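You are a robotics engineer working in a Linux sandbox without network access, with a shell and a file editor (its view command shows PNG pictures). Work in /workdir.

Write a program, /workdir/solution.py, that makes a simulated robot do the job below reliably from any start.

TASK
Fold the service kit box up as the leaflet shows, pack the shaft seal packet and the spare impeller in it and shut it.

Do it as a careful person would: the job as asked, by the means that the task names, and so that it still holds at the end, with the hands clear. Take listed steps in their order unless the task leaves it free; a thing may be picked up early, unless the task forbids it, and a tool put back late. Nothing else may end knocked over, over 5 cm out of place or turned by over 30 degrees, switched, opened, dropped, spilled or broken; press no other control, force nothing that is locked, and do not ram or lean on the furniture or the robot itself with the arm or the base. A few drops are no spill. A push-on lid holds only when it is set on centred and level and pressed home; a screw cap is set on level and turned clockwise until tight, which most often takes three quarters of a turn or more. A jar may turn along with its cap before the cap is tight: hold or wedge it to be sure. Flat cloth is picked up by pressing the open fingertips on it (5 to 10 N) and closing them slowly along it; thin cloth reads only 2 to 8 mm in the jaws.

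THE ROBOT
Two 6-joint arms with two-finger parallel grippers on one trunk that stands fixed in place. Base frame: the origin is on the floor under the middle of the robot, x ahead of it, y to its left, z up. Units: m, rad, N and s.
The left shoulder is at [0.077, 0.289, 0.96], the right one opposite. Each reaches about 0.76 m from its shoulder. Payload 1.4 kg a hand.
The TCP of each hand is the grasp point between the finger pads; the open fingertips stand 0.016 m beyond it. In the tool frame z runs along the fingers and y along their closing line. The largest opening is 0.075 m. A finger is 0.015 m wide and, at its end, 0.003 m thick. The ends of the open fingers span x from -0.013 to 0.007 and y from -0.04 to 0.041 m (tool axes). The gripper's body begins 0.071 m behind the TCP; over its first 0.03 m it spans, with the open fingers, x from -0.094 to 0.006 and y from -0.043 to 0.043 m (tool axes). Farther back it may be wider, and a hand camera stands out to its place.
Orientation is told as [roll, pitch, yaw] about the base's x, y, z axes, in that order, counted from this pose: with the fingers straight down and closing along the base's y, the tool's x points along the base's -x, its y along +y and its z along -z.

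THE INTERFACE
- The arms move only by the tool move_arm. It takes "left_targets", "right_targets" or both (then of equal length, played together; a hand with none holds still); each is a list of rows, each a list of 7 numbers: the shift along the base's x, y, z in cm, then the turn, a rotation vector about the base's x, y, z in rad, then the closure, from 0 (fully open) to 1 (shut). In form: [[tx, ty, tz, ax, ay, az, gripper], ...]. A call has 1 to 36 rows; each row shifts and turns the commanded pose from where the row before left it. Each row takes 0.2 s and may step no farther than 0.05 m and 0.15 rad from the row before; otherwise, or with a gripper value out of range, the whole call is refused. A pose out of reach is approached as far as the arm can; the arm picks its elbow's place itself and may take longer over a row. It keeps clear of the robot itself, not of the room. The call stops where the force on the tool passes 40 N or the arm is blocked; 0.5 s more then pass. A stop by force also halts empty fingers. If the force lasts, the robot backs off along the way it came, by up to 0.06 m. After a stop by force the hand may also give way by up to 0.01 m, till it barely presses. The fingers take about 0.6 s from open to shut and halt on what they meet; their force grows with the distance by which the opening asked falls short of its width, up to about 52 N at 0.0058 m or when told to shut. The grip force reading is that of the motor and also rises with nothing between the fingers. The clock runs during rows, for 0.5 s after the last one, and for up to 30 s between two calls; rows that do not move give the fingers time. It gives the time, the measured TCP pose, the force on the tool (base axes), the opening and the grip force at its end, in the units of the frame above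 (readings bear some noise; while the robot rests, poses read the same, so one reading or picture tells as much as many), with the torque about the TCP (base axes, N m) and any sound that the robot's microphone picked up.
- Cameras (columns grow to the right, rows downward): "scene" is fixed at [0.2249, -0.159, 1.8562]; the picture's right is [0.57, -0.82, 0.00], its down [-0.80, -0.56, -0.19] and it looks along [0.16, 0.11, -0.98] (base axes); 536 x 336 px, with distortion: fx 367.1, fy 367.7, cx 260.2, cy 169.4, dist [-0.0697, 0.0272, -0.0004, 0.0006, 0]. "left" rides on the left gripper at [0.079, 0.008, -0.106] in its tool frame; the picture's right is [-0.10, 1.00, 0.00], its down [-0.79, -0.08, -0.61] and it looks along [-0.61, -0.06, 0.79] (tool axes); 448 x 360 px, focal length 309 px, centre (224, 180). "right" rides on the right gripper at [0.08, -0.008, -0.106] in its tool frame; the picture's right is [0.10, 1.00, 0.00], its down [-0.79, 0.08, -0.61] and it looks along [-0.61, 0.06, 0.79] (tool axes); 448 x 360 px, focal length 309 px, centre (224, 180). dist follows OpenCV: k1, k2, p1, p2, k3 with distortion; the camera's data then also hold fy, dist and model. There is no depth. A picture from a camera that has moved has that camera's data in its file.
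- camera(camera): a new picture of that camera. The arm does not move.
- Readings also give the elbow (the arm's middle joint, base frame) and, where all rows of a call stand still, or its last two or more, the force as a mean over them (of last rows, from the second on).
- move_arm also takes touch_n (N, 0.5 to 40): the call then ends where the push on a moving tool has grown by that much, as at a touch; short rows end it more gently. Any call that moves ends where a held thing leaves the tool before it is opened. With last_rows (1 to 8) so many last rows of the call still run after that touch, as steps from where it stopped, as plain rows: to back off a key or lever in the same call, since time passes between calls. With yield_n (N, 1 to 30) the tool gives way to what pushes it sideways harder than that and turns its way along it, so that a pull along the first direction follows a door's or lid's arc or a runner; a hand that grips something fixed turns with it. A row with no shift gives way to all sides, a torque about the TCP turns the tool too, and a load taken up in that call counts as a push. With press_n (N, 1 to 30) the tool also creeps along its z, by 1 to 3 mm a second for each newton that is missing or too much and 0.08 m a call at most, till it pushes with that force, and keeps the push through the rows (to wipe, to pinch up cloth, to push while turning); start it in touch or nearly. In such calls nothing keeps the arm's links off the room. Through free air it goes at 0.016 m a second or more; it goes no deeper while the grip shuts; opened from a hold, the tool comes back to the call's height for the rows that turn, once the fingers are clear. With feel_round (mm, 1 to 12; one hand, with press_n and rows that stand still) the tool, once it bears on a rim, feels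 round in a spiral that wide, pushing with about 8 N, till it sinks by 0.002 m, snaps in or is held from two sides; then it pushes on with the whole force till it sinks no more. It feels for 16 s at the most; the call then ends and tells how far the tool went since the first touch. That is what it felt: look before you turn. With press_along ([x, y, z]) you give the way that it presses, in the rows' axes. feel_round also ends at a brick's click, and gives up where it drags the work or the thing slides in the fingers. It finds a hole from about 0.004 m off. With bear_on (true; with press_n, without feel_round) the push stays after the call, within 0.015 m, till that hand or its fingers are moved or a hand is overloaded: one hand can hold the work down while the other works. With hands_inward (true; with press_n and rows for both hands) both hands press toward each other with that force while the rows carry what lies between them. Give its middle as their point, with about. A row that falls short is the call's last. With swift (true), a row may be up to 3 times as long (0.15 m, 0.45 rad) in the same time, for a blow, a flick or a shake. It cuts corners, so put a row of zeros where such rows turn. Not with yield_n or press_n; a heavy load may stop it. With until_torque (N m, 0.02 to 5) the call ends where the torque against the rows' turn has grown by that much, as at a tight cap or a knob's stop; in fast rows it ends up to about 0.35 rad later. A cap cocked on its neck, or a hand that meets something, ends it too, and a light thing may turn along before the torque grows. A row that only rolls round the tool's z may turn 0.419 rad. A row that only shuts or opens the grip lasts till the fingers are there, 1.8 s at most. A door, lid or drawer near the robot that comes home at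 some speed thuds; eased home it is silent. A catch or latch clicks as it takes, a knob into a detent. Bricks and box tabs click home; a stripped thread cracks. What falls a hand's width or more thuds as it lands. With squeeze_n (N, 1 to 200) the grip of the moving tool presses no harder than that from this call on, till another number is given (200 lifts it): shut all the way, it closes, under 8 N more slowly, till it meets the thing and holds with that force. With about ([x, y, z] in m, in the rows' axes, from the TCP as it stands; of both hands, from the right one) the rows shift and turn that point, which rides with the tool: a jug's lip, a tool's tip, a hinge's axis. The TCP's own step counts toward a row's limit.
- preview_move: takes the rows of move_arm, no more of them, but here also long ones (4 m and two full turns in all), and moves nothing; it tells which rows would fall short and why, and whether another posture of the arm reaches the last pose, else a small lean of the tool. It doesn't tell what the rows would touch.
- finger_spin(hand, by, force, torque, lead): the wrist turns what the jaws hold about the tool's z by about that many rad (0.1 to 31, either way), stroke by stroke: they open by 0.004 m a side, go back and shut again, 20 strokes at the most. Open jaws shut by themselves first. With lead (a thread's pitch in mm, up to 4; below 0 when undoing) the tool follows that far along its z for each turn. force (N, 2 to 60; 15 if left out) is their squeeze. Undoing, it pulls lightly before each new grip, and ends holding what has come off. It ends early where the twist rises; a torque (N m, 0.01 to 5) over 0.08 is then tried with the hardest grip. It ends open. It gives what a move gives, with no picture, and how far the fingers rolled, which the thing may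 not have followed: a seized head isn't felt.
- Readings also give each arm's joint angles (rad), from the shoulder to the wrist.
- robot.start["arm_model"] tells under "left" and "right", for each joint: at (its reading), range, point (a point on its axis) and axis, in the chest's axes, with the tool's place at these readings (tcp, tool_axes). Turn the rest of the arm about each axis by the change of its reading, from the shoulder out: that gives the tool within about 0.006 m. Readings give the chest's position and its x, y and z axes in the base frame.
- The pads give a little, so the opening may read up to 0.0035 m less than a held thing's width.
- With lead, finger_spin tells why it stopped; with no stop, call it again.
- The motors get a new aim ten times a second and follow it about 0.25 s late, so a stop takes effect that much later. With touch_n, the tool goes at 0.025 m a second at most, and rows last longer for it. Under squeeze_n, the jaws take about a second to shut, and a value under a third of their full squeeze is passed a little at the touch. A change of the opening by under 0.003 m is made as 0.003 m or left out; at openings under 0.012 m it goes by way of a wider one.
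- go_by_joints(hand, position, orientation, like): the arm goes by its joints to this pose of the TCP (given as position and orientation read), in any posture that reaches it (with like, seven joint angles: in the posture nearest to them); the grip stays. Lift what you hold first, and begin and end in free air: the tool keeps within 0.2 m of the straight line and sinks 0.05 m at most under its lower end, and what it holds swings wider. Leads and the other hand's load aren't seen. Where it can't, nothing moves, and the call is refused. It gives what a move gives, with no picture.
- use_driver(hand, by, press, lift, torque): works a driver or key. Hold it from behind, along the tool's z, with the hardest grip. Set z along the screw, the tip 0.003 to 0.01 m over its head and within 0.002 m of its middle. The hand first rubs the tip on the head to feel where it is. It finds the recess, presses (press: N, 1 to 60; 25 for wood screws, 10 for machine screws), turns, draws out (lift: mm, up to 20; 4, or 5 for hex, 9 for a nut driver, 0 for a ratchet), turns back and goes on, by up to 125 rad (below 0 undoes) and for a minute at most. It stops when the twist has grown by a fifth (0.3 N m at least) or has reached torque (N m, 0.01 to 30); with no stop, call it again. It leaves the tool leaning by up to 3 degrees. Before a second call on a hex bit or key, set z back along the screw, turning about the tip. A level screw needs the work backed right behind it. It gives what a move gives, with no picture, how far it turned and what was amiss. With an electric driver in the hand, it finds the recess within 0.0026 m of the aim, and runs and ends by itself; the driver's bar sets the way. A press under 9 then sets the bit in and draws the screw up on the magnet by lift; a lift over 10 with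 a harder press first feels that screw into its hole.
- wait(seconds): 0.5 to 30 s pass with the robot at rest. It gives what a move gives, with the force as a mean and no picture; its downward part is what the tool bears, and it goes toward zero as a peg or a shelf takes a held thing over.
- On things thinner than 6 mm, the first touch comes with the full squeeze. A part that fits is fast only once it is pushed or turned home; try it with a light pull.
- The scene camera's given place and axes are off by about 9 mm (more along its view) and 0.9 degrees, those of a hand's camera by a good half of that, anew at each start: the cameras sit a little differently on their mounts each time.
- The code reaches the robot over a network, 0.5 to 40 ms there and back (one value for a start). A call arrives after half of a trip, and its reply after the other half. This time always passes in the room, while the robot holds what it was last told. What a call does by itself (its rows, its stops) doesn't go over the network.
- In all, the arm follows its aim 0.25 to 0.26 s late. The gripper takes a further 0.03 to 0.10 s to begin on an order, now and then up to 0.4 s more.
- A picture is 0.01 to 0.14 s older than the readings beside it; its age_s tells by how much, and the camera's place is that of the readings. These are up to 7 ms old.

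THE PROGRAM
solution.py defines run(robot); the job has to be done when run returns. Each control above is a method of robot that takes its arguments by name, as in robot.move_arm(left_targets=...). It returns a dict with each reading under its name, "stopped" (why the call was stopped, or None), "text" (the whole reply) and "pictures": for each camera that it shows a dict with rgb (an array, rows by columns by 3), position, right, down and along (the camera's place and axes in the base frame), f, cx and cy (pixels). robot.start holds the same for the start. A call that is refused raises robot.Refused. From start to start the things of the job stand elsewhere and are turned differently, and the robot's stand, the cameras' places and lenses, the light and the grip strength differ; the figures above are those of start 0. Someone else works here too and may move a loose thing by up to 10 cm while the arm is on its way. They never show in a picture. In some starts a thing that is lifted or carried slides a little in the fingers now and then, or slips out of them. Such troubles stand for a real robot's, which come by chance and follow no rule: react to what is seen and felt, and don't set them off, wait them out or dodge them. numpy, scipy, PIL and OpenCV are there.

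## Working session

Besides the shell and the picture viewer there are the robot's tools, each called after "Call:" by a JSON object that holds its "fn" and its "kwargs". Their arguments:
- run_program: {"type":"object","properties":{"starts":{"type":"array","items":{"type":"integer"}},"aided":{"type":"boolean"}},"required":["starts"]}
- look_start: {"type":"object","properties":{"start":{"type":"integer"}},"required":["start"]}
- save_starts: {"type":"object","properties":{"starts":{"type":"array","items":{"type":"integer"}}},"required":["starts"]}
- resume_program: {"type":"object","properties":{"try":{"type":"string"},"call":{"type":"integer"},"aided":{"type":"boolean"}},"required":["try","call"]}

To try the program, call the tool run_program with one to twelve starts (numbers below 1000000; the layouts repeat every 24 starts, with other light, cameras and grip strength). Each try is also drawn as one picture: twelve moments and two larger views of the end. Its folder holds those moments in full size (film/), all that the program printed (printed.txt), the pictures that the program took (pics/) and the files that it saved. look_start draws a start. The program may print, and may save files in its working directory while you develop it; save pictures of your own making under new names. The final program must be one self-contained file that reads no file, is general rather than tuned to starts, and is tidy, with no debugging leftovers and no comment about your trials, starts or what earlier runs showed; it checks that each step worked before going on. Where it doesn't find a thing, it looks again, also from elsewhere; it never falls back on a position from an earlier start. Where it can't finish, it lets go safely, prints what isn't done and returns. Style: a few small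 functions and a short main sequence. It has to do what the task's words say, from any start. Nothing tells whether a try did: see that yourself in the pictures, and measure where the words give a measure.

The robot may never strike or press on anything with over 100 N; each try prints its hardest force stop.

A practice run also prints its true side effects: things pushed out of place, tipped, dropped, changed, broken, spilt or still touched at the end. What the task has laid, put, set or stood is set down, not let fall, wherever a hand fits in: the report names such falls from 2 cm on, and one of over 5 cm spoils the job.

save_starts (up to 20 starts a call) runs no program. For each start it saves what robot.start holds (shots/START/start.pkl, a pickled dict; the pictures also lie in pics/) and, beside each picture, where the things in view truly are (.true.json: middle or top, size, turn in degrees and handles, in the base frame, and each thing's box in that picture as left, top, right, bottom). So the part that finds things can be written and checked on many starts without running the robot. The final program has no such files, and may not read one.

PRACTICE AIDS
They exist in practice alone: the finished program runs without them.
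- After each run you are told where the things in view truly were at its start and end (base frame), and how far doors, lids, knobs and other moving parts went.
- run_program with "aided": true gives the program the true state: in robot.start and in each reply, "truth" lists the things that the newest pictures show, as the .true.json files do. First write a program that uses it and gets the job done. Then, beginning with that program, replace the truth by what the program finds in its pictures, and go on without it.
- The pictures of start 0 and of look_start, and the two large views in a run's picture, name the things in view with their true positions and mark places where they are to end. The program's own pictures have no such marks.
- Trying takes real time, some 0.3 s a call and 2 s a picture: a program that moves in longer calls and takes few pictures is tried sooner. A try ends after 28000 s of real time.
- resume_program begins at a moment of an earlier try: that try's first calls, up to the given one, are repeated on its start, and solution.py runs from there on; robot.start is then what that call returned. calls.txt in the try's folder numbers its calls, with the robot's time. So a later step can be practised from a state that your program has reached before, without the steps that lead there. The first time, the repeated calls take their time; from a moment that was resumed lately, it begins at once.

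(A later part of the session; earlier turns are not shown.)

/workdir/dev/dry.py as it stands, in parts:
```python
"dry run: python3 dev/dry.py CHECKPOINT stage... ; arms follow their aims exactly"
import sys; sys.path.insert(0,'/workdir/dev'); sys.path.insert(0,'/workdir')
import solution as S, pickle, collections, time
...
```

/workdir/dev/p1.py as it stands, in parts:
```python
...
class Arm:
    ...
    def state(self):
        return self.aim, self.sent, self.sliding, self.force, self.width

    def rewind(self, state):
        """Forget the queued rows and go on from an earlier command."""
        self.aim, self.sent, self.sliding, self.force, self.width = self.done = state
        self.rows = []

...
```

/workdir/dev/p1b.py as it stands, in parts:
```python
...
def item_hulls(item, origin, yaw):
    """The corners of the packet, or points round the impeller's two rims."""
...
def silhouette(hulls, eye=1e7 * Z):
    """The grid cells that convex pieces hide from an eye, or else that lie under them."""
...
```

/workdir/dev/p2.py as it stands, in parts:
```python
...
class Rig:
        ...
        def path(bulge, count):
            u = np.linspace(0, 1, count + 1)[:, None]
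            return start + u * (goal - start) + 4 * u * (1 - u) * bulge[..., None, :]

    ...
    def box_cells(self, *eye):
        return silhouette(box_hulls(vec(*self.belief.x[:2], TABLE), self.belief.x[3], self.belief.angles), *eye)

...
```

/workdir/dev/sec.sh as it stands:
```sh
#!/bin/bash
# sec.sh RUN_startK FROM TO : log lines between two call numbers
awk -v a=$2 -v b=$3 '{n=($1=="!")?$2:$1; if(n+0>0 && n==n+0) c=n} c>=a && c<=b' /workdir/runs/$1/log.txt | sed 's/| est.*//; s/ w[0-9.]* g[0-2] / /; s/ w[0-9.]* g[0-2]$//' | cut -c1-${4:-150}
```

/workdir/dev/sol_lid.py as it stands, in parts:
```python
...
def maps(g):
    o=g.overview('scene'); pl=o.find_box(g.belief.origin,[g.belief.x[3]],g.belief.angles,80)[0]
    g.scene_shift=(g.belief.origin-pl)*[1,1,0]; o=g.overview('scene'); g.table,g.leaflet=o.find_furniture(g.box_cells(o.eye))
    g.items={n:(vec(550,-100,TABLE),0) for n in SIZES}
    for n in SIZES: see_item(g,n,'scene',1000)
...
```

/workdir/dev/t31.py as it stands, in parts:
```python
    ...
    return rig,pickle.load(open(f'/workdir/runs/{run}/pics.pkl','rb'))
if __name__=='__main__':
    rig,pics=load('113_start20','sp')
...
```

```bash
cd /workdir; for s in 0 18 19 4; do sed -n '/== flap/,/== wm/p' runs/119_start$s/log.txt | grep -E 'lifted|SETB|released|^right \[|^left \[|measure|held' | sed 's/ w7[0-9.]* g[0-9]*//' | cut -c1-120 | head -30; echo; done
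```

```text
right [ 1.   0.9 26.1] (-20, 0, -6, -28) hold [ 60.  220.    4.2] [-1.5  1.5 -9.8] [-6.9  6.9  2.1]
366 lifted 2 -55 r:-46,191,44 P0,0,-0
368 lifted 0 -45 r:-50,191,36 P2,0,-1 w-=2
370 lifted 43 10 r:-118,189,19 P9,-1,1 w-=24
371 lifted 43 8 r:-116,189,22 P9,-1,0 w-=27
   ! 372 ['stopped in row 11 (right hand): the arm was blocked (hand on something outside); the commanded pose is now th
372 SETBACK a move was cut short: stopped in row 11 (right hand): the arm was blocked (hand on something outside); the c
measure wing- 5.0 0.85 10
right [ 1.   0.9 22.8] (-20, 0, -6, -28) hold [ 60.  205.    4.2] [-1.8  1.  -9.8] [-8.5  4.9  2.1]
387 lifted 27 -19 r:-87,193,33 P6,-0,-1 w-=79
389 lifted 28 1 r:-80,195,18 P7,-1,2 box[491  -9 747] 38 t3 w-=80 w+=3
391 lifted 33 4 r:-80,191,18 P7,-2,3 box[492  -9 747] 38 t4 w-=77 w+=4
393 lifted 23 -8 r:-82,193,21 P5,-2,3 box[492  -9 746] 38 t3 w-=78 w+=3
395 lifted 33 2 r:-80,191,20 P7,-2,3 box[492  -9 747] 38 t4 w-=75 w+=4
397 lifted 30 2 r:-79,195,18 P7,-2,2 box[492  -9 747] 38 t4 w-=77 w+=4
397 SETBACK a flap could not be lifted l:56,202,3 P-1,1,-21
measure wing- 55.0 0.91 48
right [ 1.2  0.9 25.5] (-8, 0, -6, -28) hold [ 60.  220.    4.2] [-1.8  1.  -9.8] [-8.5  4.9  2.1]
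409 released r:-140,208,2 P0,0,-1
424 held r:-36,209,40 P2,-0,0 w26.5 g0
451 held r:-64,194,2 P7,1,-18 w26.5 g0 w-=61
measure wing- 60.0 0.82 54
455 SETBACK the wing- does not stay folded l:74,478,190 P0,0,-2 w-=55
measure wing- 60.0 0.95 55
right [ 1.4  1.  23.9] (4, 0, -12, -28) hold [ 60.  220.    4.2] [-1.5  1.5 -9.8] [-6.9  6.9  2.1]
465 released r:-142,221,3 P-0,-1,2
480 held r:-43,222,37 P1,-1,0 w24.8 g0
507 held r:-65,204,2 P6,0,-15 w24.8 g0 w-=61
measure wing- 65.0 0.82 58
511 SETBACK the wing- does not stay folded l:73,478,188 P-0,0,-1 w-=60

right [ 1.   0.8 23.1] (-20, 0, 0, -28) hold [ 60.  220.    4.2] [-1.8  1.  -9.8] [-8.5  4.9  2.1]
440 lifted -0 -57 r:-42,190,44 P1,0,-1 w-=2
442 lifted 43 10 r:-118,192,19 P9,-1,1 w-=26
   ! 443 ['stopped in row 3 (right hand): the arm was blocked (hand on something outside); the commanded pose is now the
443 SETBACK a move was cut short: stopped in row 3 (right hand): the arm was blocked (hand on something outside); the co
measure wing- 5.0 0.87 9
right [ 1.   0.8 25.7] (-8, 0, -12, -28) hold [ 60.  220.    4.2] [-1.5  1.5 -9.8] [-6.9  6.9  2.1]
458 lifted 28 -22 r:-85,203,36 P6,0,-2 w-=83
460 lifted 27 0 r:-81,203,18 P6,-2,2 w+=1 w-=83
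462 lifted 21 -5 r:-83,198,19 P4,-2,4 w-=77
464 lifted 27 2 r:-81,202,17 P6,-2,2 w-=81
466 SETBACK a move fell short l:59,216,1 P-5,1,-18 w-=76
measure wing- 50.0 0.95 46
right [ 1.1  1.  26.4] (4, 0, -18, -28) hold [ 60.  220.    4.2] [-1.5  1.5 -9.8] [-6.9  6.9  2.1]
479 released r:-140,220,3 P0,-0,0
494 held r:-53,220,29 P4,0,-0 w25.7 g2
497 held r:-51,213,10 P0,-1,-3 w25.4 g0 w-=170
measure wing- 90.0 0.82 90

right [ 1.   1.  18.4] (-20, 0, -6, -28) hold [ 60. 205.   3.] [  0.   0. -10.] [-8.7  5.   0. ]
411 SETBACK a move fell short l:56,200,-1 P-3,1,-17 w-=12
measure wing- 0.0 0.78 0
right [ 1.1  1.  18. ] (-8, 0, -6, -28) hold [ 60. 220.   3.] [  0.   0. -10.] [-8.7  5.   0. ]
   ! 425 ['right hand out of reach, approached as far as the arm can: row 10 (row 10: the arm would meet the other arm; 
425 SETBACK a move was cut short: stopped in row 11 (right hand): the arm was blocked (hand on something outside); the c
measure wing- 0.0 0.98 -1
right [ 1.2  0.9 18.1] (-8, 0, -6, -28) hold [ 60. 220.   3.] [  0.   0. -10.] [-8.7  5.   0. ]
440 SETBACK a move fell short l:56,217,-0 P-3,1,-18 w-=8
measure wing- 0.0 0.98 -1
right [ 1.4  1.  18.1] (-8, 0, -6, -18) hold [ 60. 220.   3.] [  0.   0. -10.] [-8.7  5.   0. ]
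454 SETBACK a move fell short l:57,217,-0 P-3,1,-18 w-=7
measure wing- 0.0 0.99 -1
right [ 1.4  1.2 18.1] (-20, 0, -12, -28) hold [ 60. 220.   3.] [  0.   0. -10.] [-8.7  5.   0. ]
468 lifted 3 -44 r:-53,185,37 P1,0,-0 w-=4
470 lifted 42 7 r:-115,191,22 P9,-1,-0 w-=34
471 lifted 42 6 r:-114,192,23 P9,-1,-0
472 lifted 42 5 r:-114,192,23 P9,-1,-0 w-=36
473 released r:-142,195,0 P0,0,-1 w-=16
488 held r:-56,195,25 P2,-0,0 w27.0 g1
491 held r:-54,192,6 P-2,-3,-0 w26.7 g0 w-=172
measure wing- 90.0 0.83 90

right [ 1.   0.9 23.7] (-20, 0, -6, -28) hold [ 60.  220.    4.2] [-1.5  1.5 -9.8] [-6.9  6.9  2.1]
384 lifted 0 -61 r:-41,193,48 P1,0,-1
386 lifted 1 -50 r:-48,190,40 P3,1,-3 w-=3
388 lifted 43 6 r:-116,188,23 P9,-1,0 w-=33
389 lifted 43 2 r:-114,188,26 P10,0,-2 w-=38
390 lifted 43 1 r:-113,188,27 P10,0,-1
391 released r:-140,194,2 P0,1,-1 w-=17
406 held r:-57,194,25 P4,1,-2 w26.7 g1
409 held r:-55,192,11 P-1,-1,-2 w26.4 g0 w-=163
measure wing- 90.0 0.96 90
```

```bash
cd /workdir; dev/sec.sh 119_start10 84 116 170 | grep -v swept | head -30; echo ...; dev/sec.sh 119_start10 255 290 170 | grep -v swept | head -50
```

```text
85 drawn r:-77,-240,-0 P-2,-0,-0
see impeller scene [415.8 -31.7] 0 1.0
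again [337.2 233.7 740. ] 22.218452100531806 0.98
see impeller scene [415.7 -31.7] 0 0.99
see packet scene [ 592.3 -172.2] 20 0.98
carry impeller right -0.24 [ -21.9 -274.8    3.9] [ 6.2  1.7 -7.7] [ 186.2 -413.4    3.9] [-7.7  0.  -6.4]
draw impeller right -4.72 [-35.2  35.5   0. ]
see impeller right [402.7 -20.2] 0 0.83
93 drawn r:-70,-227,15 P-1,0,-4
see impeller scene [400.9 -24.9] 0 0.95
again [337.3 233.8 740. ] 22.218452100531806 0.98
see impeller scene [401.  -24.9] 0 0.97
see packet scene [ 592.3 -172.2] 20 0.98
carry impeller right -0.25 [ -33.  -263.     3.9] [ 6.2  1.7 -7.7] [ 186.2 -413.4    3.9] [-7.7  0.  -6.4]
draw impeller right -6.14 [-36.4  34.3   0. ]
see impeller right [388.5  -9.9] 0 0.84
101 drawn r:-95,-218,1 P-0,-0,-1
see impeller scene [388.9 -18.5] 0 0.94
again [337.2 233.7 740. ] 22.218452100531806 0.98
drag 2.7646917631878614 [  60.  160.    3.  -60. -160.    3.] 183.86617092310183
look left 0.9
look right 0.88
   ! 110 ['stopped in row 13 (right hand): the force on the tool passed its limit at 40 N (the readings are from after the stop); the commanded pose is now the measured o
110 SETBACK a move was cut short: stopped in row 13 (right hand): the force on the tool passed its limit at 40 N (the readings are from after the stop); the commanded pos
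again [379.7 198.5 740. ] 40.16378019530922 0.99
bring sides [379.7 198.5  40.2] [447.  106.8  74. ]
see packet scene [ 592.2 -171.8] 20 0.98
see impeller scene [396.6 -28.5] 0 0.94
see packet scene [ 592.2 -171.9] 20 0.98
carry impeller right -0.31 [-127.6 -184.3    3.9] [ 6.4 -0.  -7.7] [  39.6 -396.5    3.9] [-6.6  3.8 -6.4]
...
256 nipped l:-86,-27,23 P-0,0,1 w2.4 g25 s-=89
257 hold l:-86,-27,23 P-0,0,1 w2.4 g25
258 slid l:-161,-59,27 P-0,0,1 w2.4 g25 box[411  75 744] 55 t1 s-=87
look 0.78
right [ 0.8  1.  55.7] (180, 6, 8) hold [ 60. 185.   3.] [  0.   0. -10.] [-2.6  9.7  0. ]
look left 0.9
265 hold l:59,186,3 P0,0,-20
look right 0.91
   ! 269 ['heard: thud, thud']
269 nipped r:-91,-112,37 P-1,0,1 w2.4 g24 s-=89 fe-=-6
275 held r:-67,-41,41 P-1,-0,3 w2.4 g23
measure front ear- 90.0 0.91 90
281 == em box[411  75 742] 55 t0 bk=-1 s+=90 be+=-25 s-=87 fe+=-25 be-=-13 ld=1 fe-=88 
bring ear+ [406.8  74.3  54.7] [382.9   9.    5.8]
see packet scene [ 592.3 -172.3] 20 0.98
see impeller scene [467.2 -67.4] 0 0.02
see packet scene [ 592.3 -172.3] 20 0.98
carry impeller right -2.85 [-94.1 -44.3   4.2] [ 7.1 -0.  -7.1] [  26.2 -299.3    4.2] [-6.1  3.5 -7.1]
draw impeller right -9.45 [-48.2  13.3   0. ]
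see impeller right [494.8 -71. ] 0 0.0
see impeller scene [535.  -95.6] 0 0.29
see impeller right [500.7 -80.7] 0 0.0
see impeller right [976.3 382.8] 0 0.88
again [417.4  61.7 740. ] 54.74966658043501 0.97
see impeller scene [996. 435.] 0 0.0
slide left 1.45 [-86.5  -9.6  26.5] [-67.2 -18.1   0. ] -49
look left 0.89
```

```bash
cd /workdir; dev/sec.sh 119_start10 0 84 150 | grep -v swept | tail -42; ls runs/119_start10/pics | head -5; ls runs/119_start10/film
```

```text
see packet right [517.  -72.6] 148 0.9
carry packet right 0.9 [  52.2 -354.5    2.1] [ 2.  -2.8 -9.4] [  78.5 -457.2    2.1] [-9.4  0.  -3.4]
see packet right [520.7 -74. ] 148 0.91
carry packet right 0.91 [  55.  -357.3    2.1] [ 2.  -2.8 -9.4] [  78.5 -457.2    2.1] [-9.4  0.  -3.4]
46 down r:51,-356,-3 P-0,-0,-1
47 gripped r:52,-357,-3 P-0,-0,1 w49.2 g17
48 carried r:80,-455,37 P-1,-0,1 w49.2 g16
50 set r:71,-455,-4 P0,-0,-2 w49.2 g16
again [337.2 233.7 740. ] 22.218452100531806 0.98
see packet scene [ 592.3 -172.2] 20 0.98
see impeller scene [455.5 -51.9] 0 0.99
see packet scene [ 592.3 -172.2] 20 0.98
carry impeller right -0.22 [   7.3 -308.6    3.9] [ 6.2  1.7 -7.7] [ 186.2 -413.4    3.9] [-7.7  0.  -6.4]
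draw impeller right -1.15 [-32.1  38.4   0. ]
see impeller right [441.7 -40.2] 0 0.84
59 drawn r:-57,-260,-0 P-0,-0,-1
see impeller scene [444.2 -46.4] 0 0.99
again [337.2 233.7 740. ] 22.218452100531806 0.98
see impeller scene [444.1 -46.4] 0 0.99
see packet scene [ 592.3 -172.2] 20 0.98
carry impeller right -0.23 [  -1.2 -299.2    3.9] [ 6.2  1.7 -7.7] [ 186.2 -413.4    3.9] [-7.7  0.  -6.4]
draw impeller right -2.19 [-32.9  37.6   0. ]
see impeller right [430.1 -33.9] 0 0.84
67 drawn r:-65,-249,-0 P-1,-1,-1
see impeller scene [435.7 -42.2] 0 0.99
again [337.2 233.7 740. ] 22.218452100531806 0.98
see impeller scene [435.8 -42.1] 0 0.98
see packet scene [ 592.3 -172.2] 20 0.98
carry impeller right -0.23 [  -7.3 -292.1    3.9] [ 6.2  1.7 -7.7] [ 186.2 -413.4    3.9] [-7.7  0.  -6.4]
draw impeller right -2.97 [-33.6  37.    0. ]
see impeller right [422.2 -29.7] 0 0.83
75 drawn r:-73,-245,-0 P-0,-0,-1
see impeller scene [426.9 -37.5] 0 0.98
again [337.2 233.7 740. ] 22.218452100531806 0.98
79 == room box[338 235 741] 23 t0 
bring sides [336.8 234.5  22.2] [447.  106.8  74. ]
see packet scene [ 592.3 -172.2] 20 0.98
see impeller scene [427.  -37.3] 0 0.98
see packet scene [ 592.3 -172.2] 20 0.98
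carry impeller right -0.24 [ -13.6 -284.3    3.9] [ 6.2  1.7 -7.7] [ 186.2 -413.4    3.9] [-7.7  0.  -6.4]
draw impeller right -3.71 [-34.3  36.3   0. ]
see impeller right [414.1 -25.7] 0 0.84
000_left.json
000_left.png
000_right.json
000_right.png
000_scene.json
00_0s.png
01_112s.png
02_216s.png
03_277s.png
04_430s.png
05_446s.png
06_524s.png
07_541s.png
08_616s.png
09_713s.png
10_879s.png
11_1041s.png
```

```bash
cd /workdir; cat dev/t31.py | head -20; cat > dev/t41.py <<'E'
import sys; sys.path.insert(0,'/workdir/dev')
from p6 import *
import pickle
np.set_printoptions(precision=2,suppress=True,linewidth=200)
def load(n):
    g=pickle.load(open(f'/workdir/dev/ck/{n}.pkl','rb'))[0]
    for h,a in g.arms.items(): a.cal=g.belief.x[g.belief.CAL[h]]; a.rewind(a.state())
    return g
def draw(g):
    im=np.zeros(GRID.shape[:2]+(3,),np.uint8); im[g.table]=(160,160,160)
    if g.reserved is not None: im[g.reserved]=(im[g.reserved]*0.5+(0,60,100)).astype(np.uint8)
    im[g.box_cells()]=(40,90,170); im[g.leaflet]=(200,255,255)
    for n,p in g.items.items(): im[silhouette(item_hulls(n,*p))]=(255,0,0) if n=='packet' else (0,255,255)
    r=np.linalg.norm((GRID-g.arms['right'].shoulder)[...,:2],axis=2); im[np.abs(r-480)<2]=(0,255,0); im[np.abs(r-560)<2]=(0,0,255)
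    im[::25,::25]=255
    return im[::-1,::-1]
if __name__=='__main__':
    ims=[]
    for n in sys.argv[1:]:
        im=np.ascontiguousarray(draw(load(n))); cv2.putText(im,n,(3,12),0,0.4,(255,255,255)); ims.append(im)
    while len(ims)%4: ims.append(0*ims[0])
    cv2.imwrite('/workdir/dev/out/maps.png',np.vstack([np.hstack(ims[i:i+4]) for i in range(0,len(ims),4)]))
E
python dev/t41.py $(for s in 10 18 5 12 16 17 19 1 2 13 4 0; do echo 119_start${s}_room; done)
```

```text
import pickle,sys
from p6 import *
from devkit import *
def load(run,tag):
    rig,name,T,n=pickle.load(open(f'ck/{run}_{tag}.pkl','rb'))
    for h,a in rig.arms.items(): a.cal=rig.belief.x[rig.belief.CAL[h]]
    return rig,pickle.load(open(f'/workdir/runs/{run}/pics.pkl','rb'))
if __name__=='__main__':
    rig,pics=load('113_start20','sp')
    ims=[]
    sc=[p for p in pics if p['cam']=='scene' and p['n']>211][0]
    view=View(sc['pic'],1000*np.array(sc['pic']['position'])+rig.scene_shift)
    im=sc['pic']['rgb'].copy(); im=cv2.resize(im,None,fx=1.6,fy=1.6)
    c=max(cv2.findContours(rig.table.astype(np.uint8),cv2.RETR_EXTERNAL,cv2.CHAIN_APPROX_NONE)[0],key=len)[:,0]
    for u,v in view.project(GRID[c[:,1],c[:,0]]): cv2.circle(im,(int(u*1.6),int(v*1.6)),1,(255,0,0),-1)
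    cv2.imwrite('out/a.png',im[...,::-1])
    row=[p['pic']['rgb'][::-1,::-1] for p in pics if 211<p['n']<216 and p['cam']=='left'][:2]
    rig,pics=load('113_start8','front')
    row+=[p['pic']['rgb'][::-1,::-1] for p in pics if 253<p['n']<258 and p['cam']=='left'][:2]
    cv2.imwrite('out/b.png',np.vstack([np.hstack(row[:2]),np.hstack(row[2:])])[...,::-1])
```

View /workdir/dev/out/maps.png

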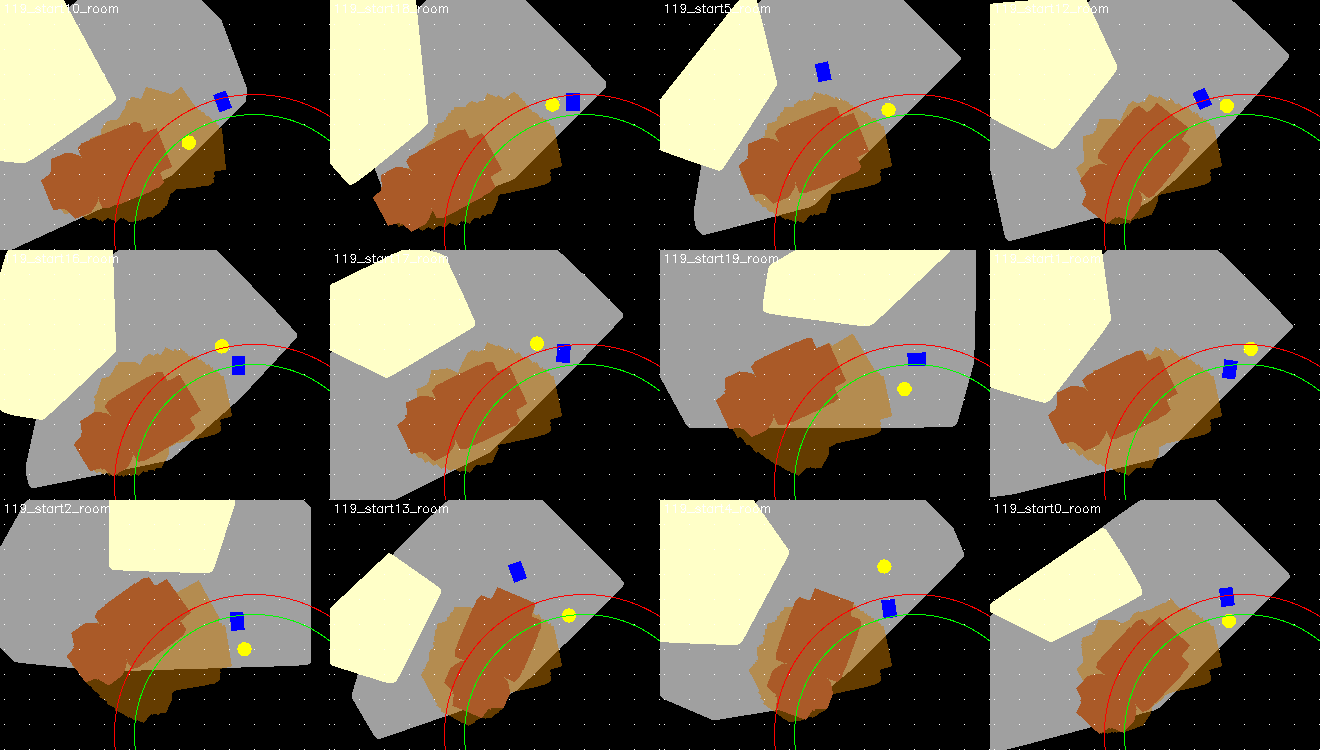

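```bash
cd /workdir; sed -n '/== back/,$p' runs/119_start18/log.txt | sed 's/| est.*//' | cut -c1-160 | head -78
```

```text
582 == back box[435 -21 741] 1 t0 s+=89 be+=87 bk=41 fe+=90 fr=90 w+=96 ld=0 tp=83 s-=90 be-=88 in=96 fl=75 fe-=90 w-=98 
carry packet right 1.1 [ 146.4 -246.1    1.6] [ 2.6 -0.1 -9.7] [32.9  3.   4.6] [-9.7  0.  -2.6]
see packet right [ 592.9 -240.9] 176 0.88
carry packet right -0.15 [ 150.3 -232.     2.1] [ 3.4 -0.4 -9.4] [33.5  3.   5.1] [-9.4  0.  -3.4]
see impeller scene [763.3 -78.8] 0 0.75
carry packet right 1.03 [ 150.3 -232.     2.1] [ 3.4 -0.4 -9.4] [  99.5 -169.1    2.1] [-9.4  0.  -3.4]
see packet right [ 594.5 -241. ] 0 0.91
carry packet right 1.03 [ 151.9 -231.9    2.1] [ 3.4 -0.1 -9.4] [  99.5 -169.1    2.1] [-9.4  0.  -3.4]
588 down r:148,-232,-1 P1,0,-2 w74.9 g0
589 gripped r:151,-232,0 P0,0,-1 w49.1 g16
590 carried r:98,-169,23 P-1,-0,2 w49.1 g16
592 set r:101,-169,19 P3,1,-10 w49.1 g16
593 carried r:100,-170,119 P-0,0,1 w49.1 g16
595 set r:100,-170,17 P3,1,-9 w49.1 g16
596 carried r:99,-169,119 P-0,-0,1 w49.1 g17
598 set r:101,-169,16 P2,1,-9 w49.1 g16
602 set r:151,-233,6 P1,0,-5 w49.1 g16
603 SETBACK the packet could not be set down l:-176,442,189 P-0,-0,0 w74.5 g0
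again [432.7 -19.6 740. ] -0.09732926069985082 0.94
peer right 0.81 [210  12]
inside packet [-30.5   6.9  -0.9] 0.0
carry packet right 1.06 [ 152.3 -234.1    2.1] [ 3.4 -0.1 -9.4] [33.5  3.   5.1] [-9.4  0.  -3.4]
see packet right [ 594.  -239.8] 4 0.88
carry packet right 1.06 [ 151.9 -232.7    2.1] [ 3.4  0.1 -9.4] [33.5  3.   5.1] [-9.4  0.  -3.4]
611 down r:148,-234,-1 P0,0,-2 w74.9 g0
612 gripped r:151,-233,-0 P0,0,-0 w49.9 g16
look right 0.79 [-0.4 -1.6  0.1]
614 carried r:33,6,78 P1,-0,-1 w49.9 g16
616 set r:28,1,5 P1,0,-4 w49.5 g16
peer right 0.87 [210  12]
inside packet [29.6 -0.1 -1. ] 0.87
621 == pk box[435 -21 741] 1 t0 s+=89 be+=87 bk=41 fe+=90 fr=90 w+=96 tp=83 s-=90 be-=88 in=96 fl=75 fe-=90 w-=98 
carry impeller right -8.28 [332.2 -74.6   4.2] [ 6.8  1.8 -7.1] [-34.    3.    7.2] [-7.1  0.  -7.1]
carry impeller right -8.06 [332.2 -74.6   4.2] [ 6.8  1.8 -7.1] [  85.3 -144.5    4.2] [-6.1 -3.5 -7.1]
draw impeller right 0.14 [-202.6  -55.1    0. ]
see impeller right [ 857.  -141.3] 0 0.33
see impeller scene [ 585.3 -171.2] 0 0.98
again [432.7 -19.7 740. ] 0.23679903073524144 0.86
carry impeller right 1.05 [ 146.5 -161.1    2.1] [ 3.3  0.9 -9.4] [-38.5   3.    5.1] [-9.4  0.  -3.4]
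see impeller right [ 585.2 -155.9] 0 0.8
carry impeller right 1.05 [ 146.9 -145.8    2.1] [ 3.3  0.9 -9.4] [-38.5   3.    5.1] [-9.4  0.  -3.4]
see impeller right [ 585.4 -155.9] 0 0.83
carry impeller right 1.05 [ 147.2 -145.8    2.1] [ 3.3  0.9 -9.4] [-38.5   3.    5.1] [-9.4  0.  -3.4]
631 down r:143,-148,-0 P1,0,-3 w74.5 g0
632 gripped r:147,-148,1 P1,0,-1 w53.4 g16
   ! 633 ['stopped in row 13 (right hand): the held thing left the tool; the commanded pose is now the measured one']
633 SETBACK a move was cut short: stopped in row 13 (right hand): the held thing left the tool; the commanded pose is now the measured one l:-172,443,188 P0,0,-
again [432.7 -19.7 740. ] 0.23679903073524144 0.86
peer right 0.99 [210   0]
inside impeller [ 77.6 -13.4  -1. ] 0.0
carry impeller right 1.05 [ 146.8 -146.1    2.1] [ 3.3  0.9 -9.4] [-38.5   3.    5.1] [-9.4  0.  -3.4]
see impeller right [563.2 -93.1] 0 0.78
carry impeller right 1.04 [126.9 -83.2   2.1] [ 3.4 -0.  -9.4] [-38.5   3.    5.1] [-9.4  0.  -3.4]
see impeller right [563.7 -90.7] 0 0.41
see impeller scene [ 561.7 -105.8] 0 0.98
carry impeller right 1.04 [125.  -95.8   2.1] [ 3.4 -0.  -9.4] [-38.5   3.    5.1] [-9.4  0.  -3.4]
see impeller right [560.4 -89.3] 0 0.46
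see impeller scene [ 561.9 -105.7] 0 0.98
carry impeller right 1.04 [125.1 -95.8   2.1] [ 3.4 -0.  -9.4] [-38.5   3.    5.1] [-9.4  0.  -3.4]
see impeller right [560.5 -89.3] 0 0.47
see impeller scene [ 561.7 -105.6] 0 0.99
carry impeller right 1.04 [125.  -95.7   2.1] [ 3.4 -0.  -9.4] [-38.5   3.    5.1] [-9.4  0.  -3.4]
see impeller right [561.1 -89. ] 0 0.45
see impeller scene [ 561.7 -105.7] 0 0.99
659 SETBACK the impeller could not be closed in on l:-175,442,188 P0,0,-2 w74.5 g0
again [432.4 -19.6 740. ] 0.014308993142156279 0.86
peer left 0.86 [150  12]
inside impeller [-54.2  59.2  -1. ] 0.0
carry impeller right 1.04 [124.4 -96.4   2.1] [ 3.4 -0.  -9.4] [-38.5   3.    5.1] [-9.4  0.  -3.4]
see impeller right [560.6 -89.2] 0 0.47
see impeller scene [ 561.9 -105.8] 0 0.98
carry impeller right 1.04 [124.6 -96.5   2.1] [ 3.4 -0.  -9.4] [-38.5   3.    5.1] [-9.4  0.  -3.4]
see impeller right [560.8 -89.4] 0 0.48
see impeller scene [ 561.9 -105.9] 0 0.98
carry impeller right 1.04 [124.6 -96.5   2.1] [ 3.4 -0.  -9.4] [-38.5   3.    5.1] [-9.4  0.  -3.4]
see impeller right [560.4 -89.5] 0 0.48
see impeller scene [ 561.8 -105.8] 0 0.98
carry impeller right 1.04 [124.5 -96.4   2.1] [ 3.4 -0.  -9.4] [-38.5   3.    5.1] [-9.4  0.  -3.4]
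```

```bash
cd /workdir; ls; wc -l dev/p*.py solution.py; cat solution.py
```

```text
dev
pics
runs
shots
solution.py
start0
   539 dev/p1.py
   151 dev/p1b.py
   244 dev/p2.py
   694 dev/p3.py
   485 dev/p3_071.py
   531 dev/p3_073.py
   237 dev/p3_old.py
   309 dev/p3_pinch.py
   236 dev/p3_pump.py
   280 dev/p3_two.py
   249 dev/p4.py
   186 dev/p5.py
   232 dev/p6.py
    73 dev/plan.py
    19 solution.py
  4465 total
import sys; sys.path.insert(0,'/workdir/dev')
from p6 import *
from devkit import *
def dbg(g,tag,h=''):
    if tag.startswith(SNAP): g.picture(h)
    if not tag.startswith(QUIET): show(g,tag,h[:1])
QUIET=("bear",)
SNAP=("none",)
Rig.debug=dbg
def trueitem(g,n):
    t=g.robot.T[{'packet':'shaft seal packet','impeller':'spare impeller'}[n]]; return np.array(t['centre'])*1000,t['yaw'],t['tilt']
def surv(g):
    survey(g); print('items',[(g.items[n][0]-trueitem(g,n)[0])[:2] for n in SIZES],'shift',g.scene_shift)
TAGS='room sm sp em ep front roll bp bm flap wm wp back pk pi shut'.split()
def mk(tag,step):
    def f(g): attempt(g,*step[1:])
    f.__name__=tag; globals()[tag+'_']=f; return f
ALL=[surv]+[mk(t,s) for t,s in zip(TAGS,STEPS)]
def run(robot): staged(robot,Rig,ALL)
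```

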